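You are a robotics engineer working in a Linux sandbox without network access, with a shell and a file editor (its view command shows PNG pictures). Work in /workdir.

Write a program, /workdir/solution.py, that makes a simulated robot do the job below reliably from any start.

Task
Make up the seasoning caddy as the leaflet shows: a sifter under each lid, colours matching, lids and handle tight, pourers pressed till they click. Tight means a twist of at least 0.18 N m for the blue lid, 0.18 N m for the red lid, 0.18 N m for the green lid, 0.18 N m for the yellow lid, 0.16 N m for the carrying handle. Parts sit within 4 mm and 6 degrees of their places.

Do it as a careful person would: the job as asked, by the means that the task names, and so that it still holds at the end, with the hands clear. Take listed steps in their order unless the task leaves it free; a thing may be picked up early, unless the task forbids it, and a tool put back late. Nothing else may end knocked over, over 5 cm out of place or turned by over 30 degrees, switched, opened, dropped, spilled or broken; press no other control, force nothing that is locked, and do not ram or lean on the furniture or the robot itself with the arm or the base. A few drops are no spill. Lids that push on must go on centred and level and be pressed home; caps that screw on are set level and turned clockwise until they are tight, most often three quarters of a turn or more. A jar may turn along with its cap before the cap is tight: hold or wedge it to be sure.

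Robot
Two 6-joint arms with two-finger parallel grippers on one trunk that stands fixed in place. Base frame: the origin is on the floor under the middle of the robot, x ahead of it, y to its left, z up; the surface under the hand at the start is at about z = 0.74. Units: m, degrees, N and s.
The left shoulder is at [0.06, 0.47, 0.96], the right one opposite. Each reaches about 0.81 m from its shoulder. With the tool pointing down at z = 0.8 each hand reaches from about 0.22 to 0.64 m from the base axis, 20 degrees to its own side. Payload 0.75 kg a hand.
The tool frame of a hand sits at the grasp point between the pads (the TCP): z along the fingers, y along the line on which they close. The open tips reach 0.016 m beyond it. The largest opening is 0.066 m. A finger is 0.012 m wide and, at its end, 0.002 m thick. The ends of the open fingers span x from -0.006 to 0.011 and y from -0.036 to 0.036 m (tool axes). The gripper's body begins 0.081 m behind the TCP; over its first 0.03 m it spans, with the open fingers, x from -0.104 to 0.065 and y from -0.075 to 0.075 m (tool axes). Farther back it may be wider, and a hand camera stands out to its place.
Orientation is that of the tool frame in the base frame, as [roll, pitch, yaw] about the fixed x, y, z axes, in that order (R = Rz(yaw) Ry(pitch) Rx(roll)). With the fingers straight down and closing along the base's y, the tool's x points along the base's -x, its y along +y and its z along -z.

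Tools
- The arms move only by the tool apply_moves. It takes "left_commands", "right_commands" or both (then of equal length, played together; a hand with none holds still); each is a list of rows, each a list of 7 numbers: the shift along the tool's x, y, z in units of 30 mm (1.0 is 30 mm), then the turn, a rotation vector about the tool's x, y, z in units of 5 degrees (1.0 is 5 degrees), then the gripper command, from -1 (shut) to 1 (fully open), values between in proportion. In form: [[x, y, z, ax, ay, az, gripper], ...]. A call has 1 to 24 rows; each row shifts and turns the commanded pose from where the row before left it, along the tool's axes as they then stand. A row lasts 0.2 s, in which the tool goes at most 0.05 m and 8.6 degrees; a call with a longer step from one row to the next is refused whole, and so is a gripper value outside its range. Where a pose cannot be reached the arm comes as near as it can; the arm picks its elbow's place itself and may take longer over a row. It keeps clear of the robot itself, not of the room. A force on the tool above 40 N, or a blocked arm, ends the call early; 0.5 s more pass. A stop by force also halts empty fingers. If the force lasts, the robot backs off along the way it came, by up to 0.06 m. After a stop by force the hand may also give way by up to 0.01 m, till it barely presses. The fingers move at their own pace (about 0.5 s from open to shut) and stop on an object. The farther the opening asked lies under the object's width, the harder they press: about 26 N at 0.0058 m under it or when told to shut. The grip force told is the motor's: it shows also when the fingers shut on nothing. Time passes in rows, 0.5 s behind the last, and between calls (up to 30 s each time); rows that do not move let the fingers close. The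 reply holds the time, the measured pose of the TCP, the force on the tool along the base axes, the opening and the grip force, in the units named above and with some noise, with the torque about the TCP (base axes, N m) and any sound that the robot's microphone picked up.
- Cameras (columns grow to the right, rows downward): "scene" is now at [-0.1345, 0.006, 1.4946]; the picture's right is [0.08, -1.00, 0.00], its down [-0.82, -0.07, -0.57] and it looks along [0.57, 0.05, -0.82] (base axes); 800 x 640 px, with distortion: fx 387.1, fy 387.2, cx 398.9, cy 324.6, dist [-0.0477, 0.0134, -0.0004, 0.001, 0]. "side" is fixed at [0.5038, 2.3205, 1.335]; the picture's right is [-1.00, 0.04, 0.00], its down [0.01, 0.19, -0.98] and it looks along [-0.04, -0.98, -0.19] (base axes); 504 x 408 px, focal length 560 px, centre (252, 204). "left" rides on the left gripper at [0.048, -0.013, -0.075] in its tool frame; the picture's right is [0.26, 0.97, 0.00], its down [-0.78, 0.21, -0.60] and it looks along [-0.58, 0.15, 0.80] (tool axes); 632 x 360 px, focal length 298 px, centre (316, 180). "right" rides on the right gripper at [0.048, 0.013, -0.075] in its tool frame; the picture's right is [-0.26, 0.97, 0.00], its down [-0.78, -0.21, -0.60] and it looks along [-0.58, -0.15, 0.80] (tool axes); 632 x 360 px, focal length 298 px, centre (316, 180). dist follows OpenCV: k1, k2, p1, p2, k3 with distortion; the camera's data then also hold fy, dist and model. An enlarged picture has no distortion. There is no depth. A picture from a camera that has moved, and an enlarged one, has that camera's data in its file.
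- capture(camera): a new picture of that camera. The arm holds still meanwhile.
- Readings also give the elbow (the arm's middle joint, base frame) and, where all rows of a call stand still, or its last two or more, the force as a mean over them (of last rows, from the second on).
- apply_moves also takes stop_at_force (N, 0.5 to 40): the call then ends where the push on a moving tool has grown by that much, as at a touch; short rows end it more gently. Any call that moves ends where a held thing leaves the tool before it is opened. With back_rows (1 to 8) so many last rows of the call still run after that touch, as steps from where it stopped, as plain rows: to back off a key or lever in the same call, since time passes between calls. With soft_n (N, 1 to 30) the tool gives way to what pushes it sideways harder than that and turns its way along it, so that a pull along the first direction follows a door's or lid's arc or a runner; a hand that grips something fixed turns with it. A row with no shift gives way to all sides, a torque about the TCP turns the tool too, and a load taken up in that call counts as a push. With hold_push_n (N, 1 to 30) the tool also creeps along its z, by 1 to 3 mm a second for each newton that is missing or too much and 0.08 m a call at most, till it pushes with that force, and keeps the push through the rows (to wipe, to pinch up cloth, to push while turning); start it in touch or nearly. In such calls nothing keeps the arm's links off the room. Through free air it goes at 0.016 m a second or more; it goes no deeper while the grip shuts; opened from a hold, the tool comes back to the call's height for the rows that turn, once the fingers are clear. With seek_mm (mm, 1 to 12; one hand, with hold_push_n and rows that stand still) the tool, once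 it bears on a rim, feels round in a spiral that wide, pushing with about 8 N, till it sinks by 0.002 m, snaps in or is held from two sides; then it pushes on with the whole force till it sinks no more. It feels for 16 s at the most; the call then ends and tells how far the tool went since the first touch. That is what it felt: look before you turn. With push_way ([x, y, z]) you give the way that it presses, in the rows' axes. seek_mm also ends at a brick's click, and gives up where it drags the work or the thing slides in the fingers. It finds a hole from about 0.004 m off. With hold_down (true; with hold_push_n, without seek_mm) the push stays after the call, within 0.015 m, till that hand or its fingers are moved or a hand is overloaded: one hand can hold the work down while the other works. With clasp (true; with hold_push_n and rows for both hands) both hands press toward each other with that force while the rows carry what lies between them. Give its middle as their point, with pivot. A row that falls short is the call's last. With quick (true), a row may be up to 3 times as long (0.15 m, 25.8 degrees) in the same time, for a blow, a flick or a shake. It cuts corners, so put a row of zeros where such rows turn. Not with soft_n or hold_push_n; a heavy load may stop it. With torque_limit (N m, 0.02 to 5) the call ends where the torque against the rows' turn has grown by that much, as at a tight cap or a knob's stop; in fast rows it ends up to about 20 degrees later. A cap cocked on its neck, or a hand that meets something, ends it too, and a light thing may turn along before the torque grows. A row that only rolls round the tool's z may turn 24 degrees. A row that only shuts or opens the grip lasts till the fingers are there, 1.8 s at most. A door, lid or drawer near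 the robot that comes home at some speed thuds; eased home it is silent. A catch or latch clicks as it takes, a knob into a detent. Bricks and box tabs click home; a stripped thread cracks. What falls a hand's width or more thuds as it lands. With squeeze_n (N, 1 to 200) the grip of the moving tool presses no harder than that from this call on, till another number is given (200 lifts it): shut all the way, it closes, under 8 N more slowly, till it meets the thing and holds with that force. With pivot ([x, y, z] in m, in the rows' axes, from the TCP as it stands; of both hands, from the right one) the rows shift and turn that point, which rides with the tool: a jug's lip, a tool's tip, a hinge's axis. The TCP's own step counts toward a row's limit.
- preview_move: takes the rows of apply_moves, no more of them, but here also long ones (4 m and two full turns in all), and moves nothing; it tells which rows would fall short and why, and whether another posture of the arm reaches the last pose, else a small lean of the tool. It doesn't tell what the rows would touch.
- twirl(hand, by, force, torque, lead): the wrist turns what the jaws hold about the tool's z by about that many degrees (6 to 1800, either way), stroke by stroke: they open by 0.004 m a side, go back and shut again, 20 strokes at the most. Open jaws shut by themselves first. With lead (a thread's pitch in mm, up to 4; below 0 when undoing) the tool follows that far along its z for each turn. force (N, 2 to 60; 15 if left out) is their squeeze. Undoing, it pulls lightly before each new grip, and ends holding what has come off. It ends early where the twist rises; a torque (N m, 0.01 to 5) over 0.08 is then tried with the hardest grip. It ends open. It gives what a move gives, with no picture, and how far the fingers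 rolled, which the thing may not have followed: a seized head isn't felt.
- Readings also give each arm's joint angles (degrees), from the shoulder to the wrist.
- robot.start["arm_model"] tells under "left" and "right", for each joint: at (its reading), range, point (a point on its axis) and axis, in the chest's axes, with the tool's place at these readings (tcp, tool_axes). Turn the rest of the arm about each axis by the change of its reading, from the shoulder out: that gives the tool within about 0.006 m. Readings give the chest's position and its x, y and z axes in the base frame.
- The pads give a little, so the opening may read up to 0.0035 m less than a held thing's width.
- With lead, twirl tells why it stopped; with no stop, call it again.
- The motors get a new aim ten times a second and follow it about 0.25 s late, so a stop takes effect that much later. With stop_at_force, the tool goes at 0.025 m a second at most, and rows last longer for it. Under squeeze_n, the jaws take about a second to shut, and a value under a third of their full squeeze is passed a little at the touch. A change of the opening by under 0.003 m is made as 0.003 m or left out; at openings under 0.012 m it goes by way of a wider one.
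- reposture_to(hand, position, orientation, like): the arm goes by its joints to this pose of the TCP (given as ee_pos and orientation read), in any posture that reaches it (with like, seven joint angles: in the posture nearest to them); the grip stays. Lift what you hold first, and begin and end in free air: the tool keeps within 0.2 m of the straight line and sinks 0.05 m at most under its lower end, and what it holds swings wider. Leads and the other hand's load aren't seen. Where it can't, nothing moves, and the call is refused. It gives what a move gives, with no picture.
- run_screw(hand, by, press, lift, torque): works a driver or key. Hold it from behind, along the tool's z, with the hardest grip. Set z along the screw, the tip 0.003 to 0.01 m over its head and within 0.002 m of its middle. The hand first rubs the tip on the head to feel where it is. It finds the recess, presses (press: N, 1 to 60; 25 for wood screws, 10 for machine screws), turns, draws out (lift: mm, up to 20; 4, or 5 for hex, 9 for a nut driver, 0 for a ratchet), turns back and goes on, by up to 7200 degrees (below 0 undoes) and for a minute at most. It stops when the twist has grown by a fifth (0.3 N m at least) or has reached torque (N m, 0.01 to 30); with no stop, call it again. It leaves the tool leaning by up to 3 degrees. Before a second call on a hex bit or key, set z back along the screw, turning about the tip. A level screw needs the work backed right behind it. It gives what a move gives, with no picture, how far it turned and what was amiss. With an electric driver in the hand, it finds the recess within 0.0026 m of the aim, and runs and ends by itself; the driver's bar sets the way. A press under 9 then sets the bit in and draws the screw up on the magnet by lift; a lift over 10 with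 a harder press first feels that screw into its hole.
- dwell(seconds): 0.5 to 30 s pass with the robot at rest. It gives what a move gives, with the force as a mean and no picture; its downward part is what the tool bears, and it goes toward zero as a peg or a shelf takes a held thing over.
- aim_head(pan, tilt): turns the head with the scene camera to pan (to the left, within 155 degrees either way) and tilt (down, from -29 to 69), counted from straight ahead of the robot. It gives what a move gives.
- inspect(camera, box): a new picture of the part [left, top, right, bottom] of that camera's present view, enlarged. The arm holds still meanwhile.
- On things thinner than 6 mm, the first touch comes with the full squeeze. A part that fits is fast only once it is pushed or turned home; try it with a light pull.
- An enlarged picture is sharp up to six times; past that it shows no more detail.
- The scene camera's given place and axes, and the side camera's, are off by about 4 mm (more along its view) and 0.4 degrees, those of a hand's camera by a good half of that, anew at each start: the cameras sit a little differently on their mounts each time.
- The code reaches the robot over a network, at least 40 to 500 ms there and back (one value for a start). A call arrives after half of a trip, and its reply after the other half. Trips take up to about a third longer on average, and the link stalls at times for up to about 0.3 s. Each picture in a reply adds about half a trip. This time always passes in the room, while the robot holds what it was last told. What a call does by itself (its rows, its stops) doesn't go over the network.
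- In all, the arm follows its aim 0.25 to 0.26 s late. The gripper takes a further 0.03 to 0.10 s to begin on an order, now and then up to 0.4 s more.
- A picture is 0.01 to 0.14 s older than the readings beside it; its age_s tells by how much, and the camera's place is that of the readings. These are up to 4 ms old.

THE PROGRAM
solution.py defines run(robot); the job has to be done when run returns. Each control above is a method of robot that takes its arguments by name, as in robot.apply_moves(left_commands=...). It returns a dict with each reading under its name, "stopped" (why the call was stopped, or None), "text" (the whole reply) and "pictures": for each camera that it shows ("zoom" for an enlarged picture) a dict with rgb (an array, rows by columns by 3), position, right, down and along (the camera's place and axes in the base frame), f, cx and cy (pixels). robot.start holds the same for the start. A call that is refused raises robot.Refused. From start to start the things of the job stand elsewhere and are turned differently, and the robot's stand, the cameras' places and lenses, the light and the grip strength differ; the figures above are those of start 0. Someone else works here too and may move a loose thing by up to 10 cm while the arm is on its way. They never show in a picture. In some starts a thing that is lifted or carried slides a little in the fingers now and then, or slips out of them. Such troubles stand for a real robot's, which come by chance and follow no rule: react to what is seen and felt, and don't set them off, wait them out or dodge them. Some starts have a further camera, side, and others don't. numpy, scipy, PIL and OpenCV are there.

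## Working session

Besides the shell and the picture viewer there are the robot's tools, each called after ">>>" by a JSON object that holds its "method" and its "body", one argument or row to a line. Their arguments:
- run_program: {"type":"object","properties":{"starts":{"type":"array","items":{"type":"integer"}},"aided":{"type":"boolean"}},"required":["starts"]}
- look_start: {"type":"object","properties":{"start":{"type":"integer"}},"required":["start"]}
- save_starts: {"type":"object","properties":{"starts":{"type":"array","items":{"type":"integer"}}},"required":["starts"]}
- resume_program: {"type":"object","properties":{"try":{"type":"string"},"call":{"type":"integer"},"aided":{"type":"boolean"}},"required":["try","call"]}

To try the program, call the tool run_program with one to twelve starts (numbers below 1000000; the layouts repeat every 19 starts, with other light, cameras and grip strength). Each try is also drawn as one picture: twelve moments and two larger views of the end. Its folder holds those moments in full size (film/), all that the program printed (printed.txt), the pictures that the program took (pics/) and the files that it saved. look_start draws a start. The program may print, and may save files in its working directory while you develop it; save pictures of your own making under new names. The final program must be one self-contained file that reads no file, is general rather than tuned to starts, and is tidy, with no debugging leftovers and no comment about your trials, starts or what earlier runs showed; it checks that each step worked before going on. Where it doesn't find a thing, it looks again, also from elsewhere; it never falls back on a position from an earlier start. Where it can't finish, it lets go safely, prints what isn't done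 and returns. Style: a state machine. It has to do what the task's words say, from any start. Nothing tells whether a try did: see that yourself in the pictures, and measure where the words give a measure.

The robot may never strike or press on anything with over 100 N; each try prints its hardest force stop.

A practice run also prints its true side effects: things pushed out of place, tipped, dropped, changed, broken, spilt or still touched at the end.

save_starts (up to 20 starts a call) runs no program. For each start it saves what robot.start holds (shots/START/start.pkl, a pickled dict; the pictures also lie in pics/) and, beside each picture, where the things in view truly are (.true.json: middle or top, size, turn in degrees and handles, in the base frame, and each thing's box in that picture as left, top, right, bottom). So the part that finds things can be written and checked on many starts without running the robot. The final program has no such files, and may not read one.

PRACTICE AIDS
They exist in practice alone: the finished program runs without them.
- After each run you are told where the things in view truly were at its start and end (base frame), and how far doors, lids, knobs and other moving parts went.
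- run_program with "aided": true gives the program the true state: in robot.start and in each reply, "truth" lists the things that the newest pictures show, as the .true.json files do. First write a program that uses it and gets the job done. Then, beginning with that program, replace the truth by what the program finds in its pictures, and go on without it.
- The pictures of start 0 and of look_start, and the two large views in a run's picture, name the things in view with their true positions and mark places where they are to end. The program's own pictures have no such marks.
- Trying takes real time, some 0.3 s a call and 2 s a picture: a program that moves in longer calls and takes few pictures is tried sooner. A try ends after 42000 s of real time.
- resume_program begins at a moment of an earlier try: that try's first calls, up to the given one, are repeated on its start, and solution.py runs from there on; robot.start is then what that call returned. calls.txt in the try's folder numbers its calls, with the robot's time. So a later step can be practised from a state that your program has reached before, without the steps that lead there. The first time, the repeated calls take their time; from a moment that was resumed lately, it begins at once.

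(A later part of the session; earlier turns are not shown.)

```bash
cd /workdir && ls && wc -l src/* && cat runs/038_start7/dev.log | cut -c1-220 | head -150
```

```text
build.py
cal1.py
cal2.py
cal3.py
dev.py
dims.py
dv.py
exp
fl.py
mont.py
old
pics
res.sh
runs
shots
shw.py
solution.py
src
start0
t1.py
t2.py
t3.py
t4.py
t5.py
t6.py
t7.py
t8.py
t9.py
tmp
truth.py
vs.py
    24 src/00_head.py
    88 src/10_geom.py
   244 src/20_arm.py
   227 src/30_view.py
   138 src/40_caddy.py
   220 src/45_parts.py
   289 src/50_hand.py
   129 src/55_world.py
   347 src/60_plan.py
   130 src/70_eye.py
   447 src/80_job.py
  2283 total
[886 1530s] checkpoint fetch green lid
[889 1539s]   refind green lid [ 0.68 -1.31 -0.07] turn 0 plain 0.55
[892 1544s] TEXT ['stops so far: 1, the hardest at 40 N', 'stopped in row 4 (right hand): the force on the tool passed its limit at 40 N (the readings are from after the stop); the commanded pose is now the measured one'
[892 1544s] TROUBLE fetch green lid the right hand was stopped: stopped in row 4 (right hand): the force on the tool passed its limit at 40 N (the readings are from after the stop); the commanded pose is now the measured
[892 1544s] checkpoint recover green lid
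[892 1544s]     ease Fz 1.6 twists []
[893 1545s] TEXT ['stops so far: 1, the hardest at 40 N']
[894 1546s] TEXT ['stops so far: 1, the hardest at 40 N']
[895 1548s] TEXT ['stops so far: 1, the hardest at 40 N']
[896 1553s] TEXT ['stops so far: 1, the hardest at 40 N']
[897 1555s] TEXT ['stops so far: 1, the hardest at 40 N']
[900 1556s]   caddy scene True [0. 0. 0.] [437.96  79.36  -3.81]
[900 1556s] checkpoint fetch green lid
[901 1563s] TEXT ['stops so far: 1, the hardest at 40 N']
[902 1563s]   refind green lid [ 1.32  0.49 -0.32] turn 0 plain 0.75
[903 1565s] TEXT ['stops so far: 1, the hardest at 40 N']
[904 1566s] TEXT ['stops so far: 1, the hardest at 40 N']
[905 1567s] TEXT ['stops so far: 1, the hardest at 40 N']
[906 1568s] TEXT ['stops so far: 1, the hardest at 40 N']
[907 1569s] TEXT ['stops so far: 1, the hardest at 40 N']
[908 1570s] TEXT ['stops so far: 1, the hardest at 40 N']
[909 1570s] TEXT ['stops so far: 1, the hardest at 40 N']
[910 1572s] TEXT ['stops so far: 1, the hardest at 40 N']
[911 1573s] TEXT ['stops so far: 1, the hardest at 40 N']
[911 1573s] checkpoint place green lid
[912 1579s] TEXT ['stops so far: 1, the hardest at 40 N']
[913 1581s] TEXT ['stops so far: 1, the hardest at 40 N']
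[914 1581s]   load green lid shift [0.03 0.12 0.11] axis [ 0.6  -0.98 -0.33] plain 0.62 w 45.8 
[915 1582s] TEXT ['stops so far: 1, the hardest at 40 N']
[916 1582s]   load green lid shift [ 0.21  0.19 -0.51] axis [-0.33 -0.33  0.2 ] plain 0.61 w 45.8 
[916 1582s]   caddy hand False [0. 0. 0.] [437.53  78.41  -4.37]
[916 1582s] TROUBLE place green lid the right camera does not make out the caddy
[916 1582s] checkpoint recover green lid
[916 1582s]     ease Fz 1.9 twists []
[917 1584s] TEXT ['stops so far: 1, the hardest at 40 N']
[918 1585s] TEXT ['stops so far: 1, the hardest at 40 N']
[919 1591s] TEXT ['stops so far: 1, the hardest at 40 N']
[920 1592s] TEXT ['stops so far: 1, the hardest at 40 N']
[921 1593s] TEXT ['stops so far: 1, the hardest at 40 N']
[922 1594s] TEXT ['stops so far: 1, the hardest at 40 N']
[923 1595s] TEXT ['stops so far: 1, the hardest at 40 N']
[924 1596s] TEXT ['stops so far: 1, the hardest at 40 N']
[925 1602s] TEXT ['stops so far: 1, the hardest at 40 N']
[927 1602s]   caddy scene True [0.42 0.95 0.56] [437.96  79.36  -3.81]
[927 1602s] checkpoint fetch green lid
[928 1608s] TEXT ['stops so far: 1, the hardest at 40 N']
[929 1608s]   refind green lid [ 0.5  -0.12 -0.22] turn 0 plain 0.76
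[930 1610s] TEXT ['stops so far: 1, the hardest at 40 N']
[931 1611s] TEXT ['stops so far: 1, the hardest at 40 N']
[932 1613s] TEXT ['stops so far: 1, the hardest at 40 N']
[933 1614s] TEXT ['stops so far: 1, the hardest at 40 N']
[934 1614s] TEXT ['stops so far: 1, the hardest at 40 N']
[935 1616s] TEXT ['stops so far: 1, the hardest at 40 N']
[936 1617s] TEXT ['stops so far: 1, the hardest at 40 N']
[936 1617s] checkpoint place green lid
[937 1623s] TEXT ['stops so far: 1, the hardest at 40 N']
[938 1623s]   load green lid shift [-0.05  0.07 -0.31] axis [ 0.47 -0.02 -0.26] plain 0.62 w 45.6 
[939 1624s] TEXT ['stops so far: 1, the hardest at 40 N']
[940 1624s]   load green lid shift [ 0.11  0.09 -0.25] axis [-0.35 -0.14  0.19] plain 0.61 w 45.6 
[941 1626s] TEXT ['stops so far: 1, the hardest at 40 N']
[942 1628s] TEXT ['stops so far: 1, the hardest at 40 N']
[943 1629s] TEXT ['stops so far: 1, the hardest at 40 N']
[944 1630s] TEXT ['stops so far: 1, the hardest at 40 N']
[945 1632s] TEXT ['stops so far: 1, the hardest at 40 N']
[946 1632s]   seated green lid [ 0.9  -1.09 -0.14] [-0.41  0.19] plain 0.80
[946 1632s] checkpoint screw green lid
[947 1638s] TEXT ['stops so far: 1, the hardest at 40 N']
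[948 1641s] TEXT ['stops so far: 1, the hardest at 40 N']
[949 1647s] TEXT ['stops so far: 1, the hardest at 40 N']
[950 1650s] TEXT ['stops so far: 1, the hardest at 40 N']
[951 1650s]   seated green lid [ 0.31 -0.22 -0.24] [-0.01 -0.32] plain 0.70
[951 1650s]   turn left tilt 30 x22 open 63 to go 6.2 9.0
[952 1652s] TEXT ['stops so far: 1, the hardest at 40 N']
[953 1653s] TEXT ['stops so far: 1, the hardest at 40 N']
[954 1654s] TEXT ['stops so far: 1, the hardest at 40 N']
[955 1655s] TEXT ['stops so far: 1, the hardest at 40 N']
[956 1656s] TEXT ['stops so far: 1, the hardest at 40 N']
[957 1657s] TEXT ['stops so far: 1, the hardest at 40 N']
[958 1658s] TEXT ['stops so far: 1, the hardest at 40 N']
[959 1659s] TEXT ['stops so far: 1, the hardest at 40 N']
[960 1661s] TEXT ['stops so far: 1, the hardest at 40 N']
[961 1662s] TEXT ['stops so far: 1, the hardest at 40 N']
[962 1663s] TEXT ['stops so far: 1, the hardest at 40 N']
[963 1664s] TEXT ['stops so far: 1, the hardest at 40 N']
[964 1666s] TEXT ['stops so far: 1, the hardest at 40 N']
[965 1667s] TEXT ['stops so far: 1, the hardest at 40 N']
[966 1668s] TEXT ['stops so far: 1, the hardest at 40 N']
[967 1670s] TEXT ['stops so far: 1, the hardest at 40 N']
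[968 1671s] TEXT ['stops so far: 1, the hardest at 40 N']
[969 1672s] TEXT ['stops so far: 1, the hardest at 40 N']
[970 1673s] TEXT ['stops so far: 1, the hardest at 40 N']
[971 1674s] TEXT ['stops so far: 1, the hardest at 40 N']
[971 1674s]     ease Fz 16.6 twists [ 0.17  0.24  0.19  0.04  0.02  0.01 -0.02  0.09  0.16]
[972 1675s] TEXT ['stops so far: 1, the hardest at 40 N']
[973 1676s] TEXT ['stops so far: 1, the hardest at 40 N']
[974 1681s] TEXT ['stops so far: 1, the hardest at 40 N']
[975 1682s] TEXT ['stops so far: 1, the hardest at 40 N']
[976 1684s] TEXT ['stops so far: 1, the hardest at 40 N']
[977 1685s] TEXT ['stops so far: 1, the hardest at 40 N']
[978 1687s] TEXT ['stops so far: 1, the hardest at 40 N']
[979 1688s] TEXT ['stops so far: 1, the hardest at 40 N']
[980 1689s] TEXT ['stops so far: 1, the hardest at 40 N']
[981 1690s] TEXT ['stops so far: 1, the hardest at 40 N']
[982 1692s] TEXT ['stops so far: 1, the hardest at 40 N']
[983 1693s] TEXT ['stops so far: 1, the hardest at 40 N']
[984 1694s] TEXT ['stops so far: 1, the hardest at 40 N']
[984 1694s]     ease Fz 17.4 twists [0.16 0.19 0.26 0.13 0.12 0.15 0.3  0.22]
[985 1695s] TEXT ['stops so far: 1, the hardest at 40 N']
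[986 1696s] TEXT ['stops so far: 1, the hardest at 40 N']
[987 1701s] TEXT ['stops so far: 1, the hardest at 40 N']
[988 1702s] TEXT ['stops so far: 1, the hardest at 40 N']
[989 1703s] TEXT ['stops so far: 1, the hardest at 40 N']
[990 1704s] TEXT ['stops so far: 1, the hardest at 40 N']
[991 1705s] TEXT ['stops so far: 1, the hardest at 40 N']
[992 1707s] TEXT ['stops so far: 1, the hardest at 40 N']
[993 1708s] TEXT ['stops so far: 1, the hardest at 40 N']
[994 1709s] TEXT ['stops so far: 1, the hardest at 40 N']
[995 1711s] TEXT ['stops so far: 1, the hardest at 40 N']
[996 1712s] TEXT ['stops so far: 1, the hardest at 40 N']
[997 1713s] TEXT ['stops so far: 1, the hardest at 40 N']
[998 1714s] TEXT ['stops so far: 1, the hardest at 40 N']
[999 1715s] TEXT ['stops so far: 1, the hardest at 40 N']
[999 1715s]     ease Fz 18.1 twists [0.28 0.24 0.27 0.07 0.09 0.2  0.29 0.16]
[1000 1716s] TEXT ['stops so far: 1, the hardest at 40 N']
[1001 1717s] TEXT ['stops so far: 1, the hardest at 40 N']
[1002 1722s] TEXT ['stops so far: 1, the hardest at 40 N']
[1003 1723s] TEXT ['stops so far: 1, the hardest at 40 N']
[1004 1725s] TEXT ['stops so far: 1, the hardest at 40 N']
[1005 1727s] TEXT ['stops so far: 1, the hardest at 40 N']
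[1006 1728s] TEXT ['stops so far: 1, the hardest at 40 N']
[1007 1729s] TEXT ['stops so far: 1, the hardest at 40 N']
[1008 1731s] TEXT ['stops so far: 1, the hardest at 40 N']
[1009 1732s] TEXT ['stops so far: 1, the hardest at 40 N']
[1010 1733s] TEXT ['stops so far: 1, the hardest at 40 N']
[1011 1734s] TEXT ['stops so far: 1, the hardest at 40 N']
[1012 1735s] TEXT ['stops so far: 1, the hardest at 40 N']
[1012 1735s]     ease Fz 17.5 twists [ 0.14  0.05  0.13 -0.02  0.01  0.07  0.19  0.16]
[1013 1736s] TEXT ['stops so far: 1, the hardest at 40 N']
[1014 1737s] TEXT ['stops so far: 1, the hardest at 40 N']
[1015 1742s] TEXT ['stops so far: 1, the hardest at 40 N']
[1016 1743s] TEXT ['stops so far: 1, the hardest at 40 N']
[1017 1744s] TEXT ['stops so far: 1, the hardest at 40 N']
[1018 1746s] TEXT ['stops so far: 1, the hardest at 40 N']
[1019 1747s] TEXT ['stops so far: 1, the hardest at 40 N']
[1020 1749s] TEXT ['stops so far: 1, the hardest at 40 N']
[1021 1750s] TEXT ['stops so far: 1, the hardest at 40 N']
[1022 1751s] TEXT ['stops so far: 1, the hardest at 40 N']
[1023 1753s] TEXT ['stops so far: 1, the hardest at 40 N']
[1024 1754s] TEXT ['stops so far: 1, the hardest at 40 N']
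[1025 1755s] TEXT ['stops so far: 1, the hardest at 40 N']
```

```bash
cd /workdir && cat src/00_head.py src/10_geom.py src/20_arm.py
```

```text
"""Makes up the seasoning caddy in the order of its leaflet.

Lengths are in metres and angles in radians unless a name says otherwise.
"""
import copy
import functools
import itertools
from collections import Counter, namedtuple

import cv2
import numpy as np
from scipy.sparse import csgraph, csr_matrix
from scipy.spatial import cKDTree
from scipy.spatial.transform import Rotation

DEG = np.pi / 180
UP = np.array([0.0, 0.0, 1.0])
TABLE = 0.74


class Trouble(Exception):
    """A step did not work out; the message says what was seen or felt."""


# ---------------------------------------------------------------- geometry

def rot_x(a):
    c, s = np.cos(a), np.sin(a)
    return np.array([[1.0, 0, 0], [0, c, -s], [0, s, c]])


def rot_y(a):
    c, s = np.cos(a), np.sin(a)
    return np.array([[c, 0, s], [0, 1.0, 0], [-s, 0, c]])


def rot_z(a):
    c, s = np.cos(a), np.sin(a)
    return np.array([[c, -s, 0], [s, c, 0], [0, 0, 1.0]])


def rot(vector):
    return cv2.Rodrigues(np.asarray(vector, float))[0]


def rot_vector(R):
    return Rotation.from_matrix(R).as_rotvec()


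def norm(v):
    return np.linalg.norm(v, axis=-1)


def unit(v):
    v = np.asarray(v, float)
    return v / np.maximum(norm(v), 1e-12)[..., None]


def wrap(a):
    return (a + np.pi) % (2 * np.pi) - np.pi


def bearing(v):
    return np.arctan2(v[1], v[0])


def heading(a):
    """Level unit vectors at the bearings a."""
    a = np.asarray(a, float)
    return np.stack([np.cos(a), np.sin(a), 0 * a], -1)


def at_height(p, z):
    return np.array([p[0], p[1], z])


def between(a, b):
    """The smallest rotation that turns direction a into direction b."""
    axis = np.cross(a, b)
    return rot(unit(axis) * np.arctan2(norm(axis), np.dot(a, b)))


def angle_between(a, b):
    return np.arctan2(norm(np.cross(a, b)), np.dot(a, b))


def hand_axes(yaw, tilt=0.0):
    """Fingers down and leaning by tilt toward the bearing yaw, the hand's camera on the other side."""
    return rot_z(yaw) @ rot_y(np.pi - tilt)


def gauss_newton(residual, x, steps=3, scale=None):
    """Least squares; with scale, its first residuals are weighted down beyond that size.

    residual(x) returns (measured residuals, prior residuals). Returns x and its information matrix.
    """
    x = np.array(x, float)
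    for _ in range(steps):
        data, prior = residual(x)
        r = np.concatenate([data, prior])
        J = np.stack([(np.concatenate(residual(x + 1e-6 * e)) - r) / 1e-6 for e in np.eye(len(x))], 1)
        step = np.zeros(len(x))
        for _ in range(4 if scale else 1):
            w = np.ones(len(r))
            if scale:
                w[:len(data)] = 1 / (1 + ((r + J @ step)[:len(data)] / scale) ** 2)
            info = J.T @ (J * w[:, None]) + 1e-9 * np.eye(len(x))
            step = -np.linalg.solve(info, J.T @ (w * r))
        x += step
    return x, info


# ---------------------------------------------------------------- arms

UPPER_ARM = np.array([0.05955, 0.0, 0.3])
FOREARM = 0.3
TOOL = 0.1996
OPEN = 0.066
# The readings hold only while the elbow stays well bent.
JOINT_LOW = np.array([-170, -100, 35, -150, -100, -171]) * DEG
JOINT_HIGH = np.array([170, 69, 165, 150, 121, 171]) * DEG
LEAST_BEND = 10 * DEG
WRIST_DOWN, WRIST_UP = np.array([[0, 0, 0, 0, 1.0, 0], [0, 0, 0, 0, -1.0, 0]])
STIFFNESS = np.array([70.0, 146.0, 140.0, 25.0, 35.0, 18.0])
FRICTION_PLAY = np.array([0.22, 0.70, 0.42, 0.12, 0.18, 0.35]) * DEG
STILL = np.array([0.04, 0.05, 0.08, 0.1, 0.1, 0.2]) * DEG
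# Calibration: five joint offsets, shift and turn of the base, shift and turn of the camera.
CALIBRATION_SPREAD = np.concatenate([np.array([1, 1, 5, 4, 4]) * DEG, [0.01] * 3, np.array([0.5, 0.5, 2]) * DEG,
                                     [0.003] * 3, [0.3 * DEG] * 3])


def chain(q):
    """TCP, tool axes, joint points and joint axes, from the shoulder, for the joint angles q."""
    waist = rot_z(q[0])
    upper = waist @ rot_y(q[1])
    fore = upper @ rot_y(q[2])
    elbow = upper @ UPPER_ARM
    wrist = elbow + FOREARM * fore[:, 2]
    rolled = fore @ rot_z(q[3])
    R = rolled @ rot_y(q[4]) @ rot_z(q[5])
    points = np.array([0 * elbow, 0 * elbow, elbow, wrist, wrist, wrist])
    axes = np.array([UP, waist[:, 1], waist[:, 1], fore[:, 2], rolled[:, 1], R[:, 2]])
    return wrist + TOOL * R[:, 2], R, points, axes


def inverse(p, R, near):
    """Joint angles for a pose from the shoulder, with the wrist bent and rolled as in near; None if out of reach."""
    wrist = p - TOOL * R[:, 2]
    upper, bend = norm(UPPER_ARM), np.arctan2(UPPER_ARM[0], UPPER_ARM[2])
    c = (wrist @ wrist - upper ** 2 - FOREARM ** 2) / (2 * upper * FOREARM)
    if abs(c) > 1:
        return None
    e = np.arccos(c)
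    waist = bearing(wrist)
    shoulder = (np.arctan2(norm(wrist[:2]), wrist[2]) - bend
                - np.arctan2(FOREARM * np.sin(e), upper + FOREARM * np.cos(e)))
    M = (rot_z(waist) @ rot_y(shoulder + e + bend)).T @ R
    way = 1.0 if near[4] > 0 else -1.0
    return np.array([waist, shoulder, e + bend, np.arctan2(way * M[1, 2], way * M[0, 2]),
                     way * np.arccos(np.clip(M[2, 2], -1, 1)),
                     near[5] + wrap(np.arctan2(way * M[2, 1], -way * M[2, 0]) - near[5])])


def wrench_torques(q, force, torque=(0, 0, 0)):
    """The joint torques with which the tool exerts this force and torque at the TCP."""
    p, _, points, axes = chain(q)
    return np.cross(axes, p - points) @ np.asarray(force, float) + axes @ np.asarray(torque, float)


def sag(q):
    """How far each motor's aim must lead its joint to bear the arm's weight."""
    _, R, points, axes = chain(q)
    upper, fore, tool = (axes @ np.cross(v, 9.81 * UP) for v in (points[2], points[3] - points[2], R[:, 2]))
    return np.array([0, 0.2 * upper[1] + 0.225 * fore[1] - 0.2, 0.2 * fore[2], 0.07 * tool[3], 0.025 * tool[4], 0]) * DEG


class Arm:
    """One arm: its calibrated kinematics, and moves that make up for its soft, rubbing joints."""

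    def __init__(self, robot, name):
        self.robot, self.name = robot, name
        self.side = 1.0 if name == "right" else -1.0
        model = robot.start["arm_model"][name]
        self.shoulder = np.array(robot.start["chest position"]) + model["point"][1]
        self.calibration = np.zeros(len(CALIBRATION_SPREAD))
        self.lens = np.array([0.0477, 0.0126 * self.side, -0.0752])
        along = unit([-0.5769, -0.1528 * self.side, 0.8024])
        right = unit(np.cross(along, -UP))
        self.lens_axes = np.stack([right, np.cross(along, right), along], 1) * [-1, -1, 1]
        self.opening = OPEN
        self.play = np.stack([0 * FRICTION_PLAY, FRICTION_PLAY], 1)
        self.play_spread = np.tile(np.eye(2) * (0.12 * DEG) ** 2, (6, 1, 1))
        self.read(robot.start)
        self.aim, self.aim_known = self.q + sag(self.q), False

    # -- kinematics

    def read(self, reply):
        get = lambda key: np.array(reply[f"{self.name}_{key}"], float)
        angles = get("joint angles")[[0, 1, 3, 4, 5, 6]] * DEG * [self.side, 1, 1, self.side, 1, self.side]
        # The TCP's reading is finer than the rounded joint readings, so it sharpens them.
        p, _, points, axes = chain(angles)
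        J = np.cross(axes, p - points).T
        self.q = angles + J.T @ np.linalg.solve(J @ J.T + 0.01 * np.eye(3), get("ee_pos") - self.shoulder - p)
        self.width, self.grip_force = float(get("grip_width")), float(get("grip_force"))
        self.force, self.torque = get("force"), get("ft_torque")
        self.reply = reply

    def pose(self, q=None, calibration=None):
        """Where the TCP truly is at the joint readings q, and its axes."""
        c = self.calibration if calibration is None else calibration
        p, R = chain((self.q if q is None else q) + np.r_[0, c[:5]])[:2]
        base = rot(c[8:11])
        return self.shoulder + c[5:8] + base @ p, base @ R

    def mount(self, calibration=None):
        """The camera's place and axes in the tool frame."""
        c = self.calibration if calibration is None else calibration
        return self.lens + c[11:14], self.lens_axes @ rot(c[14:17])

    def camera(self, q=None, calibration=None):
        p, R = self.pose(q, calibration)
        lens, axes = self.mount(calibration)
        return p + R @ lens, R @ axes

    def solve(self, p, R, near=WRIST_DOWN, margin=0.0):
        """The joint readings that put the TCP truly at this pose, the wrist as in near; or None."""
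        c = self.calibration
        base = rot(c[8:11])
        q = inverse(base.T @ (p - self.shoulder - c[5:8]), base.T @ R, near + np.r_[0, c[:5]])
        if q is None:
            return None
        q -= np.r_[0, c[:5]]
        within = np.all(q > JOINT_LOW + margin) and np.all(q < JOINT_HIGH - margin)
        return q if within and abs(q[4]) > LEAST_BEND + margin else None

    def path(self, poses, start=None):
        """Joint readings along a list of poses, or None if one is out of reach."""
        qs = [self.q if start is None else start]
        for p, R in poses:
            qs.append(self.solve(p, R, qs[-1]))
            if qs[-1] is None:
                return None
        return qs[1:]

    # -- moves

    def lead(self, q, force=(0, 0, 0), torque=(0, 0, 0)):
        """How far the aims lead the joints, friction apart, when the tool exerts this force and torque."""
        return sag(q) + wrench_torques(q, force, torque) / STIFFNESS

    def send(self, aims, openings=None, **options):
        """Runs the motors' aims through these joint angles, a row each."""
        rows, ends = [], []
        last = self.aim
        for k, aim in enumerate(aims):
            (p0, R0), (p1, R1) = chain(last)[:2], chain(aim)[:2]
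            turn = max(norm(rot_vector(R0.T @ R1)), np.abs(aim - last).max() / 2)
            parts = int(max(1, np.ceil(norm(p1 - p0) / 0.045), np.ceil(turn / (8 * DEG))))
            if openings is not None:
                self.opening = openings[k]
            for q in np.linspace(last, aim, parts + 1)[1:]:
                p1, R1 = chain(q)[:2]
                rows.append([*(R0.T @ (p1 - p0) / 0.03), *(rot_vector(R0.T @ R1) / (5 * DEG)),
                             np.clip(2 * self.opening / OPEN - 1, -1, 1)])
                ends.append(q)
                p0, R0 = p1, R1
            last = aim
        for k in range(0, len(rows), 24):
            commands = {f"{self.name}_commands": np.array(rows[k:k + 24]).tolist()}
            reply = self.robot.apply_moves(**commands, **options)
            self.read(reply)
            self.aim = ends[k:k + 24][-1]
            if reply["stopped"]:
                self.find_aim()
                return reply["stopped"]
            if "leant on" in reply["text"]:
                return "it leant on something"
        return None

    def find_aim(self):
        """Works out the motors' aims from the force reading, after a call was cut short."""
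        _, _, points, axes = chain(self.q)
        torques = np.r_[np.cross(axes[:3], points[3] - points[:3]) @ self.force, axes[3:] @ self.torque]
        self.aim, self.aim_known = self.q + sag(self.q) - torques / STIFFNESS, False

    def follow(self, qs, force=(0, 0, 0), torque=(0, 0, 0), free=True, **options):
        """Moves through the joint readings qs, a row each. Returns why it was stopped, or None."""
        aims, first, last = [], self.q, self.q
            ahead = qs[min(k + 1, len(qs) - 1)] - last
            moving = np.abs(ahead) > STILL
            way = np.sign(ahead) * moving if k == 0 else np.where(moving, np.sign(ahead), way)
            aims.append(q + self.lead(q, force, torque) + self.play[:, 0] + way * self.play[:, 1])
            last = np.where(moving, q, last)
        stopped = self.send(aims, **options)
        if free and not stopped:
            self.learn_play(way * (way * (self.q - first) > 0.12 * DEG))
        return stopped

    def learn_play(self, way):
        """Learns from the joints that have just slid how far their aims must lead: a bias, and friction."""
        self.play_spread[:, 0, 0] += (0.05 * DEG) ** 2
        for j in np.nonzero(way)[0]:
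            h, spread = np.array([1.0, way[j]]), self.play_spread[j]
            surprise = (self.aim - self.q - self.lead(self.q))[j] - h @ self.play[j]
            gain = spread @ h / (h @ spread @ h + (0.15 * DEG) ** 2)
            self.play[j] += gain * np.clip(surprise, -0.5 * DEG, 0.5 * DEG)
            self.play_spread[j] = spread - np.outer(gain, h @ spread)

    def line(self, p, R=None, step=0.03, turn=6 * DEG):
        """Joint readings along a straight, eased move to this pose, or None."""
        p0, R0 = self.pose()
        vector = np.zeros(3) if R is None else rot_vector(R @ R0.T)
        count = int(max(1, np.ceil(1.3 * norm(p - p0) / step), np.ceil(1.3 * norm(vector) / turn)))
        return self.path([(p0 + s * (p - p0), rot(s * vector) @ R0) for s in eased(count)])

    def sparing_waist(self, q, point):
        """Joint readings that put a point of the tool where q does, but spare the waist a step too fine for it."""
        step = q[0] - self.q[0]
        if abs(step) > 0.4 * DEG:
            return q
        _, _, points, axes = chain(q)
        J = np.vstack([np.cross(axes, point - self.shoulder - points).T, 0.05 * axes.T])
        return q + step * np.r_[-1, np.linalg.lstsq(J[:, 1:], J[:, 0], rcond=None)[0]]

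    def swing(self, q):
        """Goes to the joint readings q by the joints, through free air."""
        return self.follow(joint_steps(self.q, q))

    def restart(self, q):
        """Goes to q by an absolute order, after which the motors' aims are known exactly."""
        aim = q + self.lead(q)
        p, R = chain(aim)[:2]
        like = np.insert(aim * [self.side, 1, 1, self.side, 1, self.side], 2, 0) / DEG
        self.read(self.robot.reposture_to(
            hand=self.name, position=(p + self.shoulder).tolist(), like=like.tolist(),
            orientation=Rotation.from_matrix(R).as_euler("xyz", degrees=True).tolist()))
        self.aim, self.aim_known = aim, True

    def grip(self, opening, **options):
        return self.send([self.aim], [opening], **options)


def eased(count):
    """Shares of a move after each of its rows, slower at both ends."""
    s = np.linspace(0, 1, count + 1)[1:]
    return s - 0.6 * np.sin(2 * np.pi * s) / (2 * np.pi) if count > 2 else s




def joint_steps(a, b):
    """Joint readings along an eased move from a to b, a row each."""
    rows = max(norm(chain(b)[0] - chain(a)[0]) / 0.027, np.abs(b - a).max() / (5 * DEG))
    return [a + s * (b - a) for s in eased(int(np.ceil(rows)))]
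```

```bash
cd /workdir && cat src/30_view.py src/40_caddy.py
```

```text
# ---------------------------------------------------------------- pictures

class View:
    """A picture with its camera's place p and axes R (right, down, along)."""

    def __init__(self, picture, pose=None, gain=(1, 1, 1)):
        self.raw = np.asarray(picture["rgb"])
        self.rgb = self.raw.astype(np.float32) * np.float32(gain)
        self.size = np.array(self.raw.shape[1::-1])
        self.focal = np.array([picture["f"], picture.get("fy", picture["f"])], float)
        self.centre = np.array([picture["cx"], picture["cy"]], float) - 0.5
        self.dist = picture.get("dist")
        u, _, vt = np.linalg.svd(np.array([picture["right"], picture["down"], picture["along"]], float).T)
        self.p, self.R = pose or (np.array(picture["position"], float), u @ vt)
        self.hidden = np.zeros(self.raw.shape[:2], np.float32)

    def moved(self, x, about):
        """The same picture, its camera turned by x[:3] about a point and shifted by x[3:]."""
        view, turn = copy.copy(self), rot(x[:3])
        view.p, view.R = about + turn @ (self.p - about) + x[3:], turn @ self.R
        return view

    def project(self, points):
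        d = (np.asarray(points, float) - self.p) @ self.R
        n = d[..., :2] / np.maximum(d[..., 2:], 1e-3)
        if self.dist is not None:
            k1, k2, p1, p2, k3 = self.dist
            x, y = n[..., 0], n[..., 1]
            r2 = np.minimum(x * x + y * y, 4.0)
            g = 1 + r2 * (k1 + r2 * (k2 + r2 * k3))
            n = np.stack([x * g + 2 * p1 * x * y + p2 * (r2 + 2 * x * x),
                          y * g + 2 * p2 * x * y + p1 * (r2 + 2 * y * y)], -1)
        return n * self.focal + self.centre

    def ray(self, pixels):
        n = (np.asarray(pixels, float) - self.centre) / self.focal
        if self.dist is not None:
            n = cv2.undistortPoints(n.reshape(-1, 1, 2), np.eye(3), np.array(self.dist, float)).reshape(n.shape)
        return np.concatenate([n, np.ones_like(n[..., :1])], -1) @ self.R.T

    def on_level(self, pixels, z):
        """The points at height z that these pixels show."""
        d = self.ray(pixels)
        return self.p + d * ((z - self.p[2]) / d[..., 2])[..., None]

    def scale(self, point):
        """Pixels to the metre at this point."""
        return self.focal[0] / max((point - self.p) @ self.R[:, 2], 0.02)

    def shows(self, pixels, margin=2):
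        inside = np.all((pixels > margin) & (pixels < self.size - 1 - margin), -1)
        return inside & (sample(self.hidden, pixels) < 0.01)

    def without(self, parts):
        """The same view with these parts, and what lies behind them, marked as unseen."""
        view = copy.copy(self)
        view.hidden = self.hidden.copy()
        for part in parts:
            part.hide_in(view)
        return view

    def hide(self, points, grow=0):
        """Marks what lies behind the convex hull of these points as unseen."""
        points = points[(points - self.p) @ self.R[:, 2] > 0.01]
        if len(points) < 3:
            return
        pixels = np.clip(self.project(points), -5000, 5000).astype(np.int32)
        hull = cv2.convexHull(pixels)
        cv2.fillConvexPoly(self.hidden, hull, 1.0)
        if grow:
            cv2.polylines(self.hidden, [hull], True, 1.0, 2 * int(grow) + 1)


def sample(image, pixels):
    """The image's values at these pixels, interpolated."""
    pixels = np.asarray(pixels, np.float32)
    shape = pixels.shape[:-1]
    count = int(np.prod(shape))
    flat = np.zeros((-(-max(count, 1) // 1024) * 1024, 2), np.float32)
    flat[:count] = pixels.reshape(-1, 2)
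    out = cv2.remap(image, flat.reshape(-1, 1024, 2), None, cv2.INTER_LINEAR, borderMode=cv2.BORDER_REPLICATE)
    return out.reshape(len(flat), -1)[:count].reshape(shape + image.shape[2:])


def blur(image, sigma):
    return cv2.GaussianBlur(image, (0, 0), sigma)


def chroma(rgb):
    """Colour apart from brightness: red against green, and yellow against blue."""
    r, g, b = np.moveaxis(np.asarray(rgb, np.float32), -1, 0)
    total = r + g + b + 30
    return np.stack([(r - g) / total, (0.5 * (r + g) - b) / total], -1)


def level_grid(low, high, z, cell):
    """Points of a level rectangle, x down its rows and y along them."""
    x, y = np.meshgrid(np.arange(low[0], high[0], cell), np.arange(low[1], high[1], cell), indexing="ij")
    return np.stack([x, y, np.full_like(x, z)], -1)


def edge_normals(view, points, inward, along):
    """Unit steps in the picture across edges that run along `along`, to the side of inward."""
    start = view.project(points)
    normal = unit(view.project(points + 1e-4 * along) - start)[:, ::-1] * [1, -1]
    return normal * np.where(np.sum((view.project(points + 1e-4 * inward) - start) * normal, 1) < 0, -1, 1)[:, None]


def trace(view, points, inward, along, reach, colour):
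    """Looks for an edge across each point, within reach pixels.

    The edges run along `along`, and inward points to the side that has this colour.
    Returns the pixels found, the edges' normals, which points found an edge and which were in sight.
    """
    start, normal = view.project(points), edge_normals(view, points, inward, along)
    tangent = normal[:, ::-1] * [1, -1]
    steps = np.arange(-np.ceil(reach) - 3, np.ceil(reach) + 3.01, 0.5)
    grid = start[:, None] + normal[:, None] * steps[:, None]
    colours = sum(sample(view.rgb, grid + k * tangent[:, None]) for k in (-1.5, -0.5, 0.5, 1.5)) / 4
    colours = cv2.GaussianBlur(colours, (7, 1), 1.2, sigmaY=0.01)
    slope = norm(colours[:, 6:-4] - colours[:, 4:-6])
    steps = steps[5:-5]
    score = slope * np.exp(-0.5 * (steps / reach) ** 2) * outline_rating(colour, colours[:, 10:], colours[:, :-10])
    score[:, [0, -1]] = 0
    score[:, 1:-1] *= (slope[:, 1:-1] >= slope[:, 2:]) & (slope[:, 1:-1] >= slope[:, :-2])
    rows, best = np.arange(len(points)), np.clip(score.argmax(1), 1, len(steps) - 2)
    a, b, c = (slope[rows, best + k] for k in (-1, 0, 1))
    shift = np.clip(0.25 * (a - c) / np.minimum(a - 2 * b + c, -1e-6), -0.25, 0.25)
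    found = start + normal * (steps[best] + shift)[:, None]
    seen = view.shows(start) & view.shows(found + 2 * normal) & view.shows(found - 2 * normal)
    return found, normal, seen & (score[rows, best] > 2.5), seen


def misfit(view, points, found, normal):
    """How many pixels each point lies off the edge that was found for it."""
    return np.sum((view.project(points) - found) * normal, 1)


# ---------------------------------------------------------------- colours and outlines

PAINT = {"blue": (55, 95, 170), "red": (180, 55, 50), "green": (65, 135, 80), "yellow": (210, 175, 55),
         "orange": (200, 110, 45), "wood": (160, 125, 75)}
# The faintest tint that is taken for each paint: the warm ones must stand out from the bamboo.
FAINTEST = {"blue": 0.07, "red": 0.08, "green": 0.04, "yellow": 0.09, "orange": 0.11, "wood": 0.06}
BAMBOO = np.array([165.0, 143.0, 111.0])
ROOM_GREY = np.array([112.0, 115.0, 118.0])


def likeness(rgb, colour):
    """How much these pixels look like a colour, from 0 to 1."""
    tint, light = chroma(rgb), np.mean(rgb, -1)
    if colour == "bamboo":
        off = (tint - chroma(BAMBOO)) / np.float32([0.035, 0.04])
        return np.exp(-0.5 * np.sum(off * off, -1) ** 1.5)
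    if colour in PAINT:
        own = chroma(PAINT[colour])
        along, across = tint @ unit(own), tint @ unit(own[::-1] * [1, -1])
        strength = np.clip(along / FAINTEST[colour] - 1, 0, 1)
        return np.float32(strength * np.exp(-0.5 * (np.arctan2(across, along) / (13 * DEG)) ** 4))
    grey = np.clip((0.1 - norm(tint)) / 0.04, 0, 1)
    return np.float32(grey * np.clip((95 - light) / 30, 0, 1) if colour == "black" else grey)


def outline_rating(colour, inner, outer):
    """How well the colours on both sides of an edge suit the outline of a piece of this colour."""
    own = likeness(inner, colour)
    if colour in PAINT:
        return own * (1.15 - likeness(outer, colour))
    if colour == "white":
        return own * (np.min(inner, -1) > np.min(outer, -1))
    if colour == "black":
        return own * (np.mean(inner, -1) < np.mean(outer, -1))
    if colour == "steel":
        return 0.6 + 0.4 * own
    if colour == "cream":
        yellower = np.clip((chroma(inner) - chroma(outer))[..., 1] / 0.02, 0, 1)
        return own * (yellower + (np.mean(inner, -1) > np.mean(outer, -1))) / 2
    return own


class Outlined:
    """A thing that is made out by its edges.

    Its edges(eye) lists what an eye sees of them, as (points, way into the piece, way along the edge, colour).
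    """

    def trace(self, view, reach):
        """Its edge points that a view shows, with the pixels and normals found, and how many were in sight."""
        results, seen = [(np.zeros((0, 3)), np.zeros((0, 2)), np.zeros((0, 2)))], 0
        for points, inward, along, colour in self.edges(view.p):
            found, normal, good, in_sight = trace(view, points, inward, along, reach, colour)
            results.append((points[good], found[good], normal[good]))
            seen += in_sight.sum()
        return (*(np.concatenate(column) for column in zip(*results)), seen)

    def in_sight(self, view):
        """How many of its edge points lie where a view could show them."""
        return sum(view.shows(view.project(group[0])).sum() for group in self.edges(view.p))

    def plainness(self, view):
        """How plainly a view shows its outline just where it is (0 to 1)."""
        return self.contrast(view, np.zeros((1, 3)), min(0.0015, 2.5 / view.scale(self.p)))[0]

    def contrast(self, view, shifts, width, stride=1):
        """How plainly a view shows its outline, this wide, with the thing moved by each of these shifts (0 to 1)."""
        total, count = np.zeros(len(shifts)), 0
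        for *group, colour in self.edges(view.p):
            points, inward, along = (column[::stride] for column in group)
            pixels = view.project(points + shifts[:, None])
            across = max(1.5, width * view.scale(points[0])) * edge_normals(view, points, inward, along)
            inner, outer = (sample(view.rgb, pixels + way * across) for way in (1, -1))
            plain = np.minimum(norm(inner - outer) / 35, 1) * np.minimum(outline_rating(colour, inner, outer), 1)
            total += np.where(view.shows(pixels), plain, 0.25).sum(1)
            count += len(points)
        return total / max(count, 1)


def search(view, poses, reach, step, stride=1, plane=np.eye(3)):
    """The best match in a view among these poses of a thing, and its contrast.

    Each pose is shifted within reach along the first two axes of plane.
    """
    reach = np.broadcast_to(reach, 2)
    shifts = level_grid(-reach, reach + 1e-6, 0, step).reshape(-1, 3) @ plane.T
    scores = np.array([pose.contrast(view, shifts, 0.8 * step, stride) for pose in poses])
    k, j = np.unravel_index(scores.argmax(), scores.shape)
    return poses[k].shifted(shifts[j]), scores[k, j]


# ---------------------------------------------------------------- the caddy and its surroundings

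TOP = 0.765
WELL_DEPTH = 0.013
WELLS = {"blue": (-0.108, -0.038, 0.0242), "red": (-0.036, -0.038, 0.0242), "green": (0.036, -0.038, 0.0242),
         "yellow": (0.108, -0.038, 0.0242), "black": (-0.108, 0.038, 0.0232), "orange": (0.108, 0.038, 0.0232),
         "steel": (0.05, 0.04, 0.0162)}
SITES = {name: well[:2] for name, well in WELLS.items()} | {"stud": (-0.012, 0.030)}
TRAY_FLOOR = 0.744
LEAFLET_SLOPE = rot_y(30 * DEG) @ UP


def straight_edge(start, end, inward, step):
    """Points along an edge short of its ends, each with the way inward and the way along."""
    start, end = np.array(start, float), np.array(end, float)
    shares = np.linspace(0, 1, int(norm(end - start) / step) + 1)[1:-1]
    return [(start + s * (end - start), inward, unit(end - start)) for s in shares]


def rectangle_edges(half, step):
    corners = np.array([[1, 1, 0], [-1, 1, 0], [-1, -1, 0], [1, -1, 0]]) * [*half, 0]
    return [row for a, b in zip(corners, np.roll(corners, -1, 0)) for row in straight_edge(a, b, unit(-a - b), step)]


class Board(Outlined):
    """A flat-sided thing on the table: its place, at its own height LEVEL, and its turn."""

    def __init__(self, x, y, yaw):
        self.state = np.array([x, y, yaw], float)
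        self.p, self.yaw, self.R = np.array([x, y, self.LEVEL]), yaw, rot_z(yaw)

    def at(self, x, y, z=0.0):
        return self.p + self.R @ [x, y, z]

    def place(self, points):
        return self.p + points @ self.R.T

    def local(self, points):
        return (points - self.p) @ self.R

    def shifted(self, shift):
        return type(self)(*(self.p + shift)[:2], self.yaw)

    def outside(self, points):
        """How far points lie outside its rectangle, seen from above."""
        return np.max(np.abs(self.local(points)[..., :2]) - self.HALF, -1)

    def edges(self, eye):
        points, inward, along = np.array(self.EDGES).transpose(1, 0, 2) @ self.R.T
        return [(self.p + points, inward, along, self.COLOUR)]


class Caddy(Board):
    LEVEL, HALF, COLOUR = TOP, np.array([0.15, 0.075]), "bamboo"
    EDGES = rectangle_edges(HALF, 0.005) + [(r * out + [x, y, 0], out, np.cross(out, UP)) for x, y, r in WELLS.values()
                                            for out in heading(np.arange(0, 360, 10) * DEG)]

    def site(self, name, height=0.0):
        """The point over a well or the stud at this height above the wells' floors."""
        return self.at(*SITES[name], height - WELL_DEPTH)

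    def colour(self, view):
        """The colour of its wood in the raw picture."""
        points, inward = self.edges(view.p)[0][:2]
        pixels = view.project(points + 0.005 * inward)
        return np.median(sample(view.raw, pixels[view.shows(pixels)]), 0)


class Tray(Board):
    LEVEL, HALF, COLOUR = 0.751, np.array([0.14, 0.13]), "cream"
    # Its near side shows down to the foot of the wall.
    EDGES = [(point - 0.007 * UP * (inward[0] > 0.5), inward, along) for point, inward, along in rectangle_edges(HALF, 0.014)]


class Leaflet(Board):
    """The leaflet's stand, placed by the middle of its foot."""
    LEVEL, COLOUR, WIDTH, LENGTH = TABLE, "white", 0.42, 0.297
    EDGES = straight_edge((0, -WIDTH / 2, 0.002), (0, WIDTH / 2, 0.002), LEAFLET_SLOPE, 0.02)
    for y in (-WIDTH / 2, WIDTH / 2):
        EDGES += straight_edge((0, y, 0), LENGTH * LEAFLET_SLOPE + (0, y, 0), (0, -np.sign(y), 0), 0.02)


class TableEdge(Board):
    LEVEL, COLOUR = TABLE, "white"
    EDGES = straight_edge((0, -0.4, 0), (0, 0.4, 0), (1, 0, 0), 0.015)


def search_caddy(view, around, reach, yaws):
    """The pose at which the caddy's pattern best matches the wood in a view, and how well (0 to 1)."""
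    cell, half = 0.004, 44
    span = reach + half * cell
    grid = level_grid(around[:2] - span, around[:2] + span, TOP, cell)
    pixels = view.project(grid)
    smooth = blur(view.rgb, max(0.7, 0.3 * cell * view.scale(at_height(around, TOP))))
    image = np.float32((2 * likeness(sample(smooth, pixels), "bamboo") - 1) * view.shows(pixels))
    offsets = level_grid([-half * cell] * 2, [(half + 0.5) * cell] * 2, 0, cell)
    best = (-1.0, None)
    for yaw in yaws:
        local = (offsets @ rot_z(yaw))[..., :2]
        outside = np.max(np.abs(local) - Caddy.HALF, -1)
        in_well = np.any([norm(local - [x, y]) < r for x, y, r in WELLS.values()], 0)
        pattern = np.float32(np.where(in_well, -1.0, np.where(outside < 0, 1.0, -0.5 * (outside < 0.02))))
        scores = cv2.matchTemplate(image, pattern, cv2.TM_CCORR) / np.abs(pattern).sum()
        i, j = np.unravel_index(scores.argmax(), scores.shape)
        if scores[i, j] > best[0]:
            best = (scores[i, j], Caddy(*grid[i + half, j + half, :2], yaw))
    return best[1], best[0]


def fit_board(view, board, reaches=(0.004, 0.002, 0.001)):
    """Fits a board's pose to its edges in a view. Returns it, and the share of its edges in sight that fit."""
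    for reach in reaches:
        pixels = max(2.0, reach * view.scale(board.p))
        points, found, normal, seen = board.trace(view, pixels)
        local, start, kind = board.local(points), board.state, type(board)

        def residual(x):
            return misfit(view, kind(*x).place(local), found, normal), (x - start) / [0.01, 0.01, 0.1]
        board = kind(*gauss_newton(residual, start, 2, max(0.5, pixels / 5))[0])
    return board, np.sum(np.abs(residual(board.state)[0]) < 1.2) / max(seen, len(board.EDGES) / 7)


def register(view, caddy, reaches=(0.008, 0.006, 0.004, 0.002, 0.001, 0.001)):
    """Moves a view's camera till it sees the caddy where that stands. Returns it, its edges and their share."""
    first = view
    x = np.zeros(6)
    for reach in reaches:
        pixels = max(2.0, reach * view.scale(caddy.p))
        points, found, normal, seen = caddy.trace(view, pixels)

        def residual(x):
            return misfit(first.moved(x, caddy.p), points, found, normal), x / ([0.1] * 3 + [0.03] * 3)
        x = gauss_newton(residual, x, 2, max(0.4, pixels / 6))[0]
        view = first.moved(x, caddy.p)
    good = np.abs(residual(x)[0]) < 0.9
    return view, (points[good], found[good], normal[good]), good.sum() / max(seen, 60)
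```

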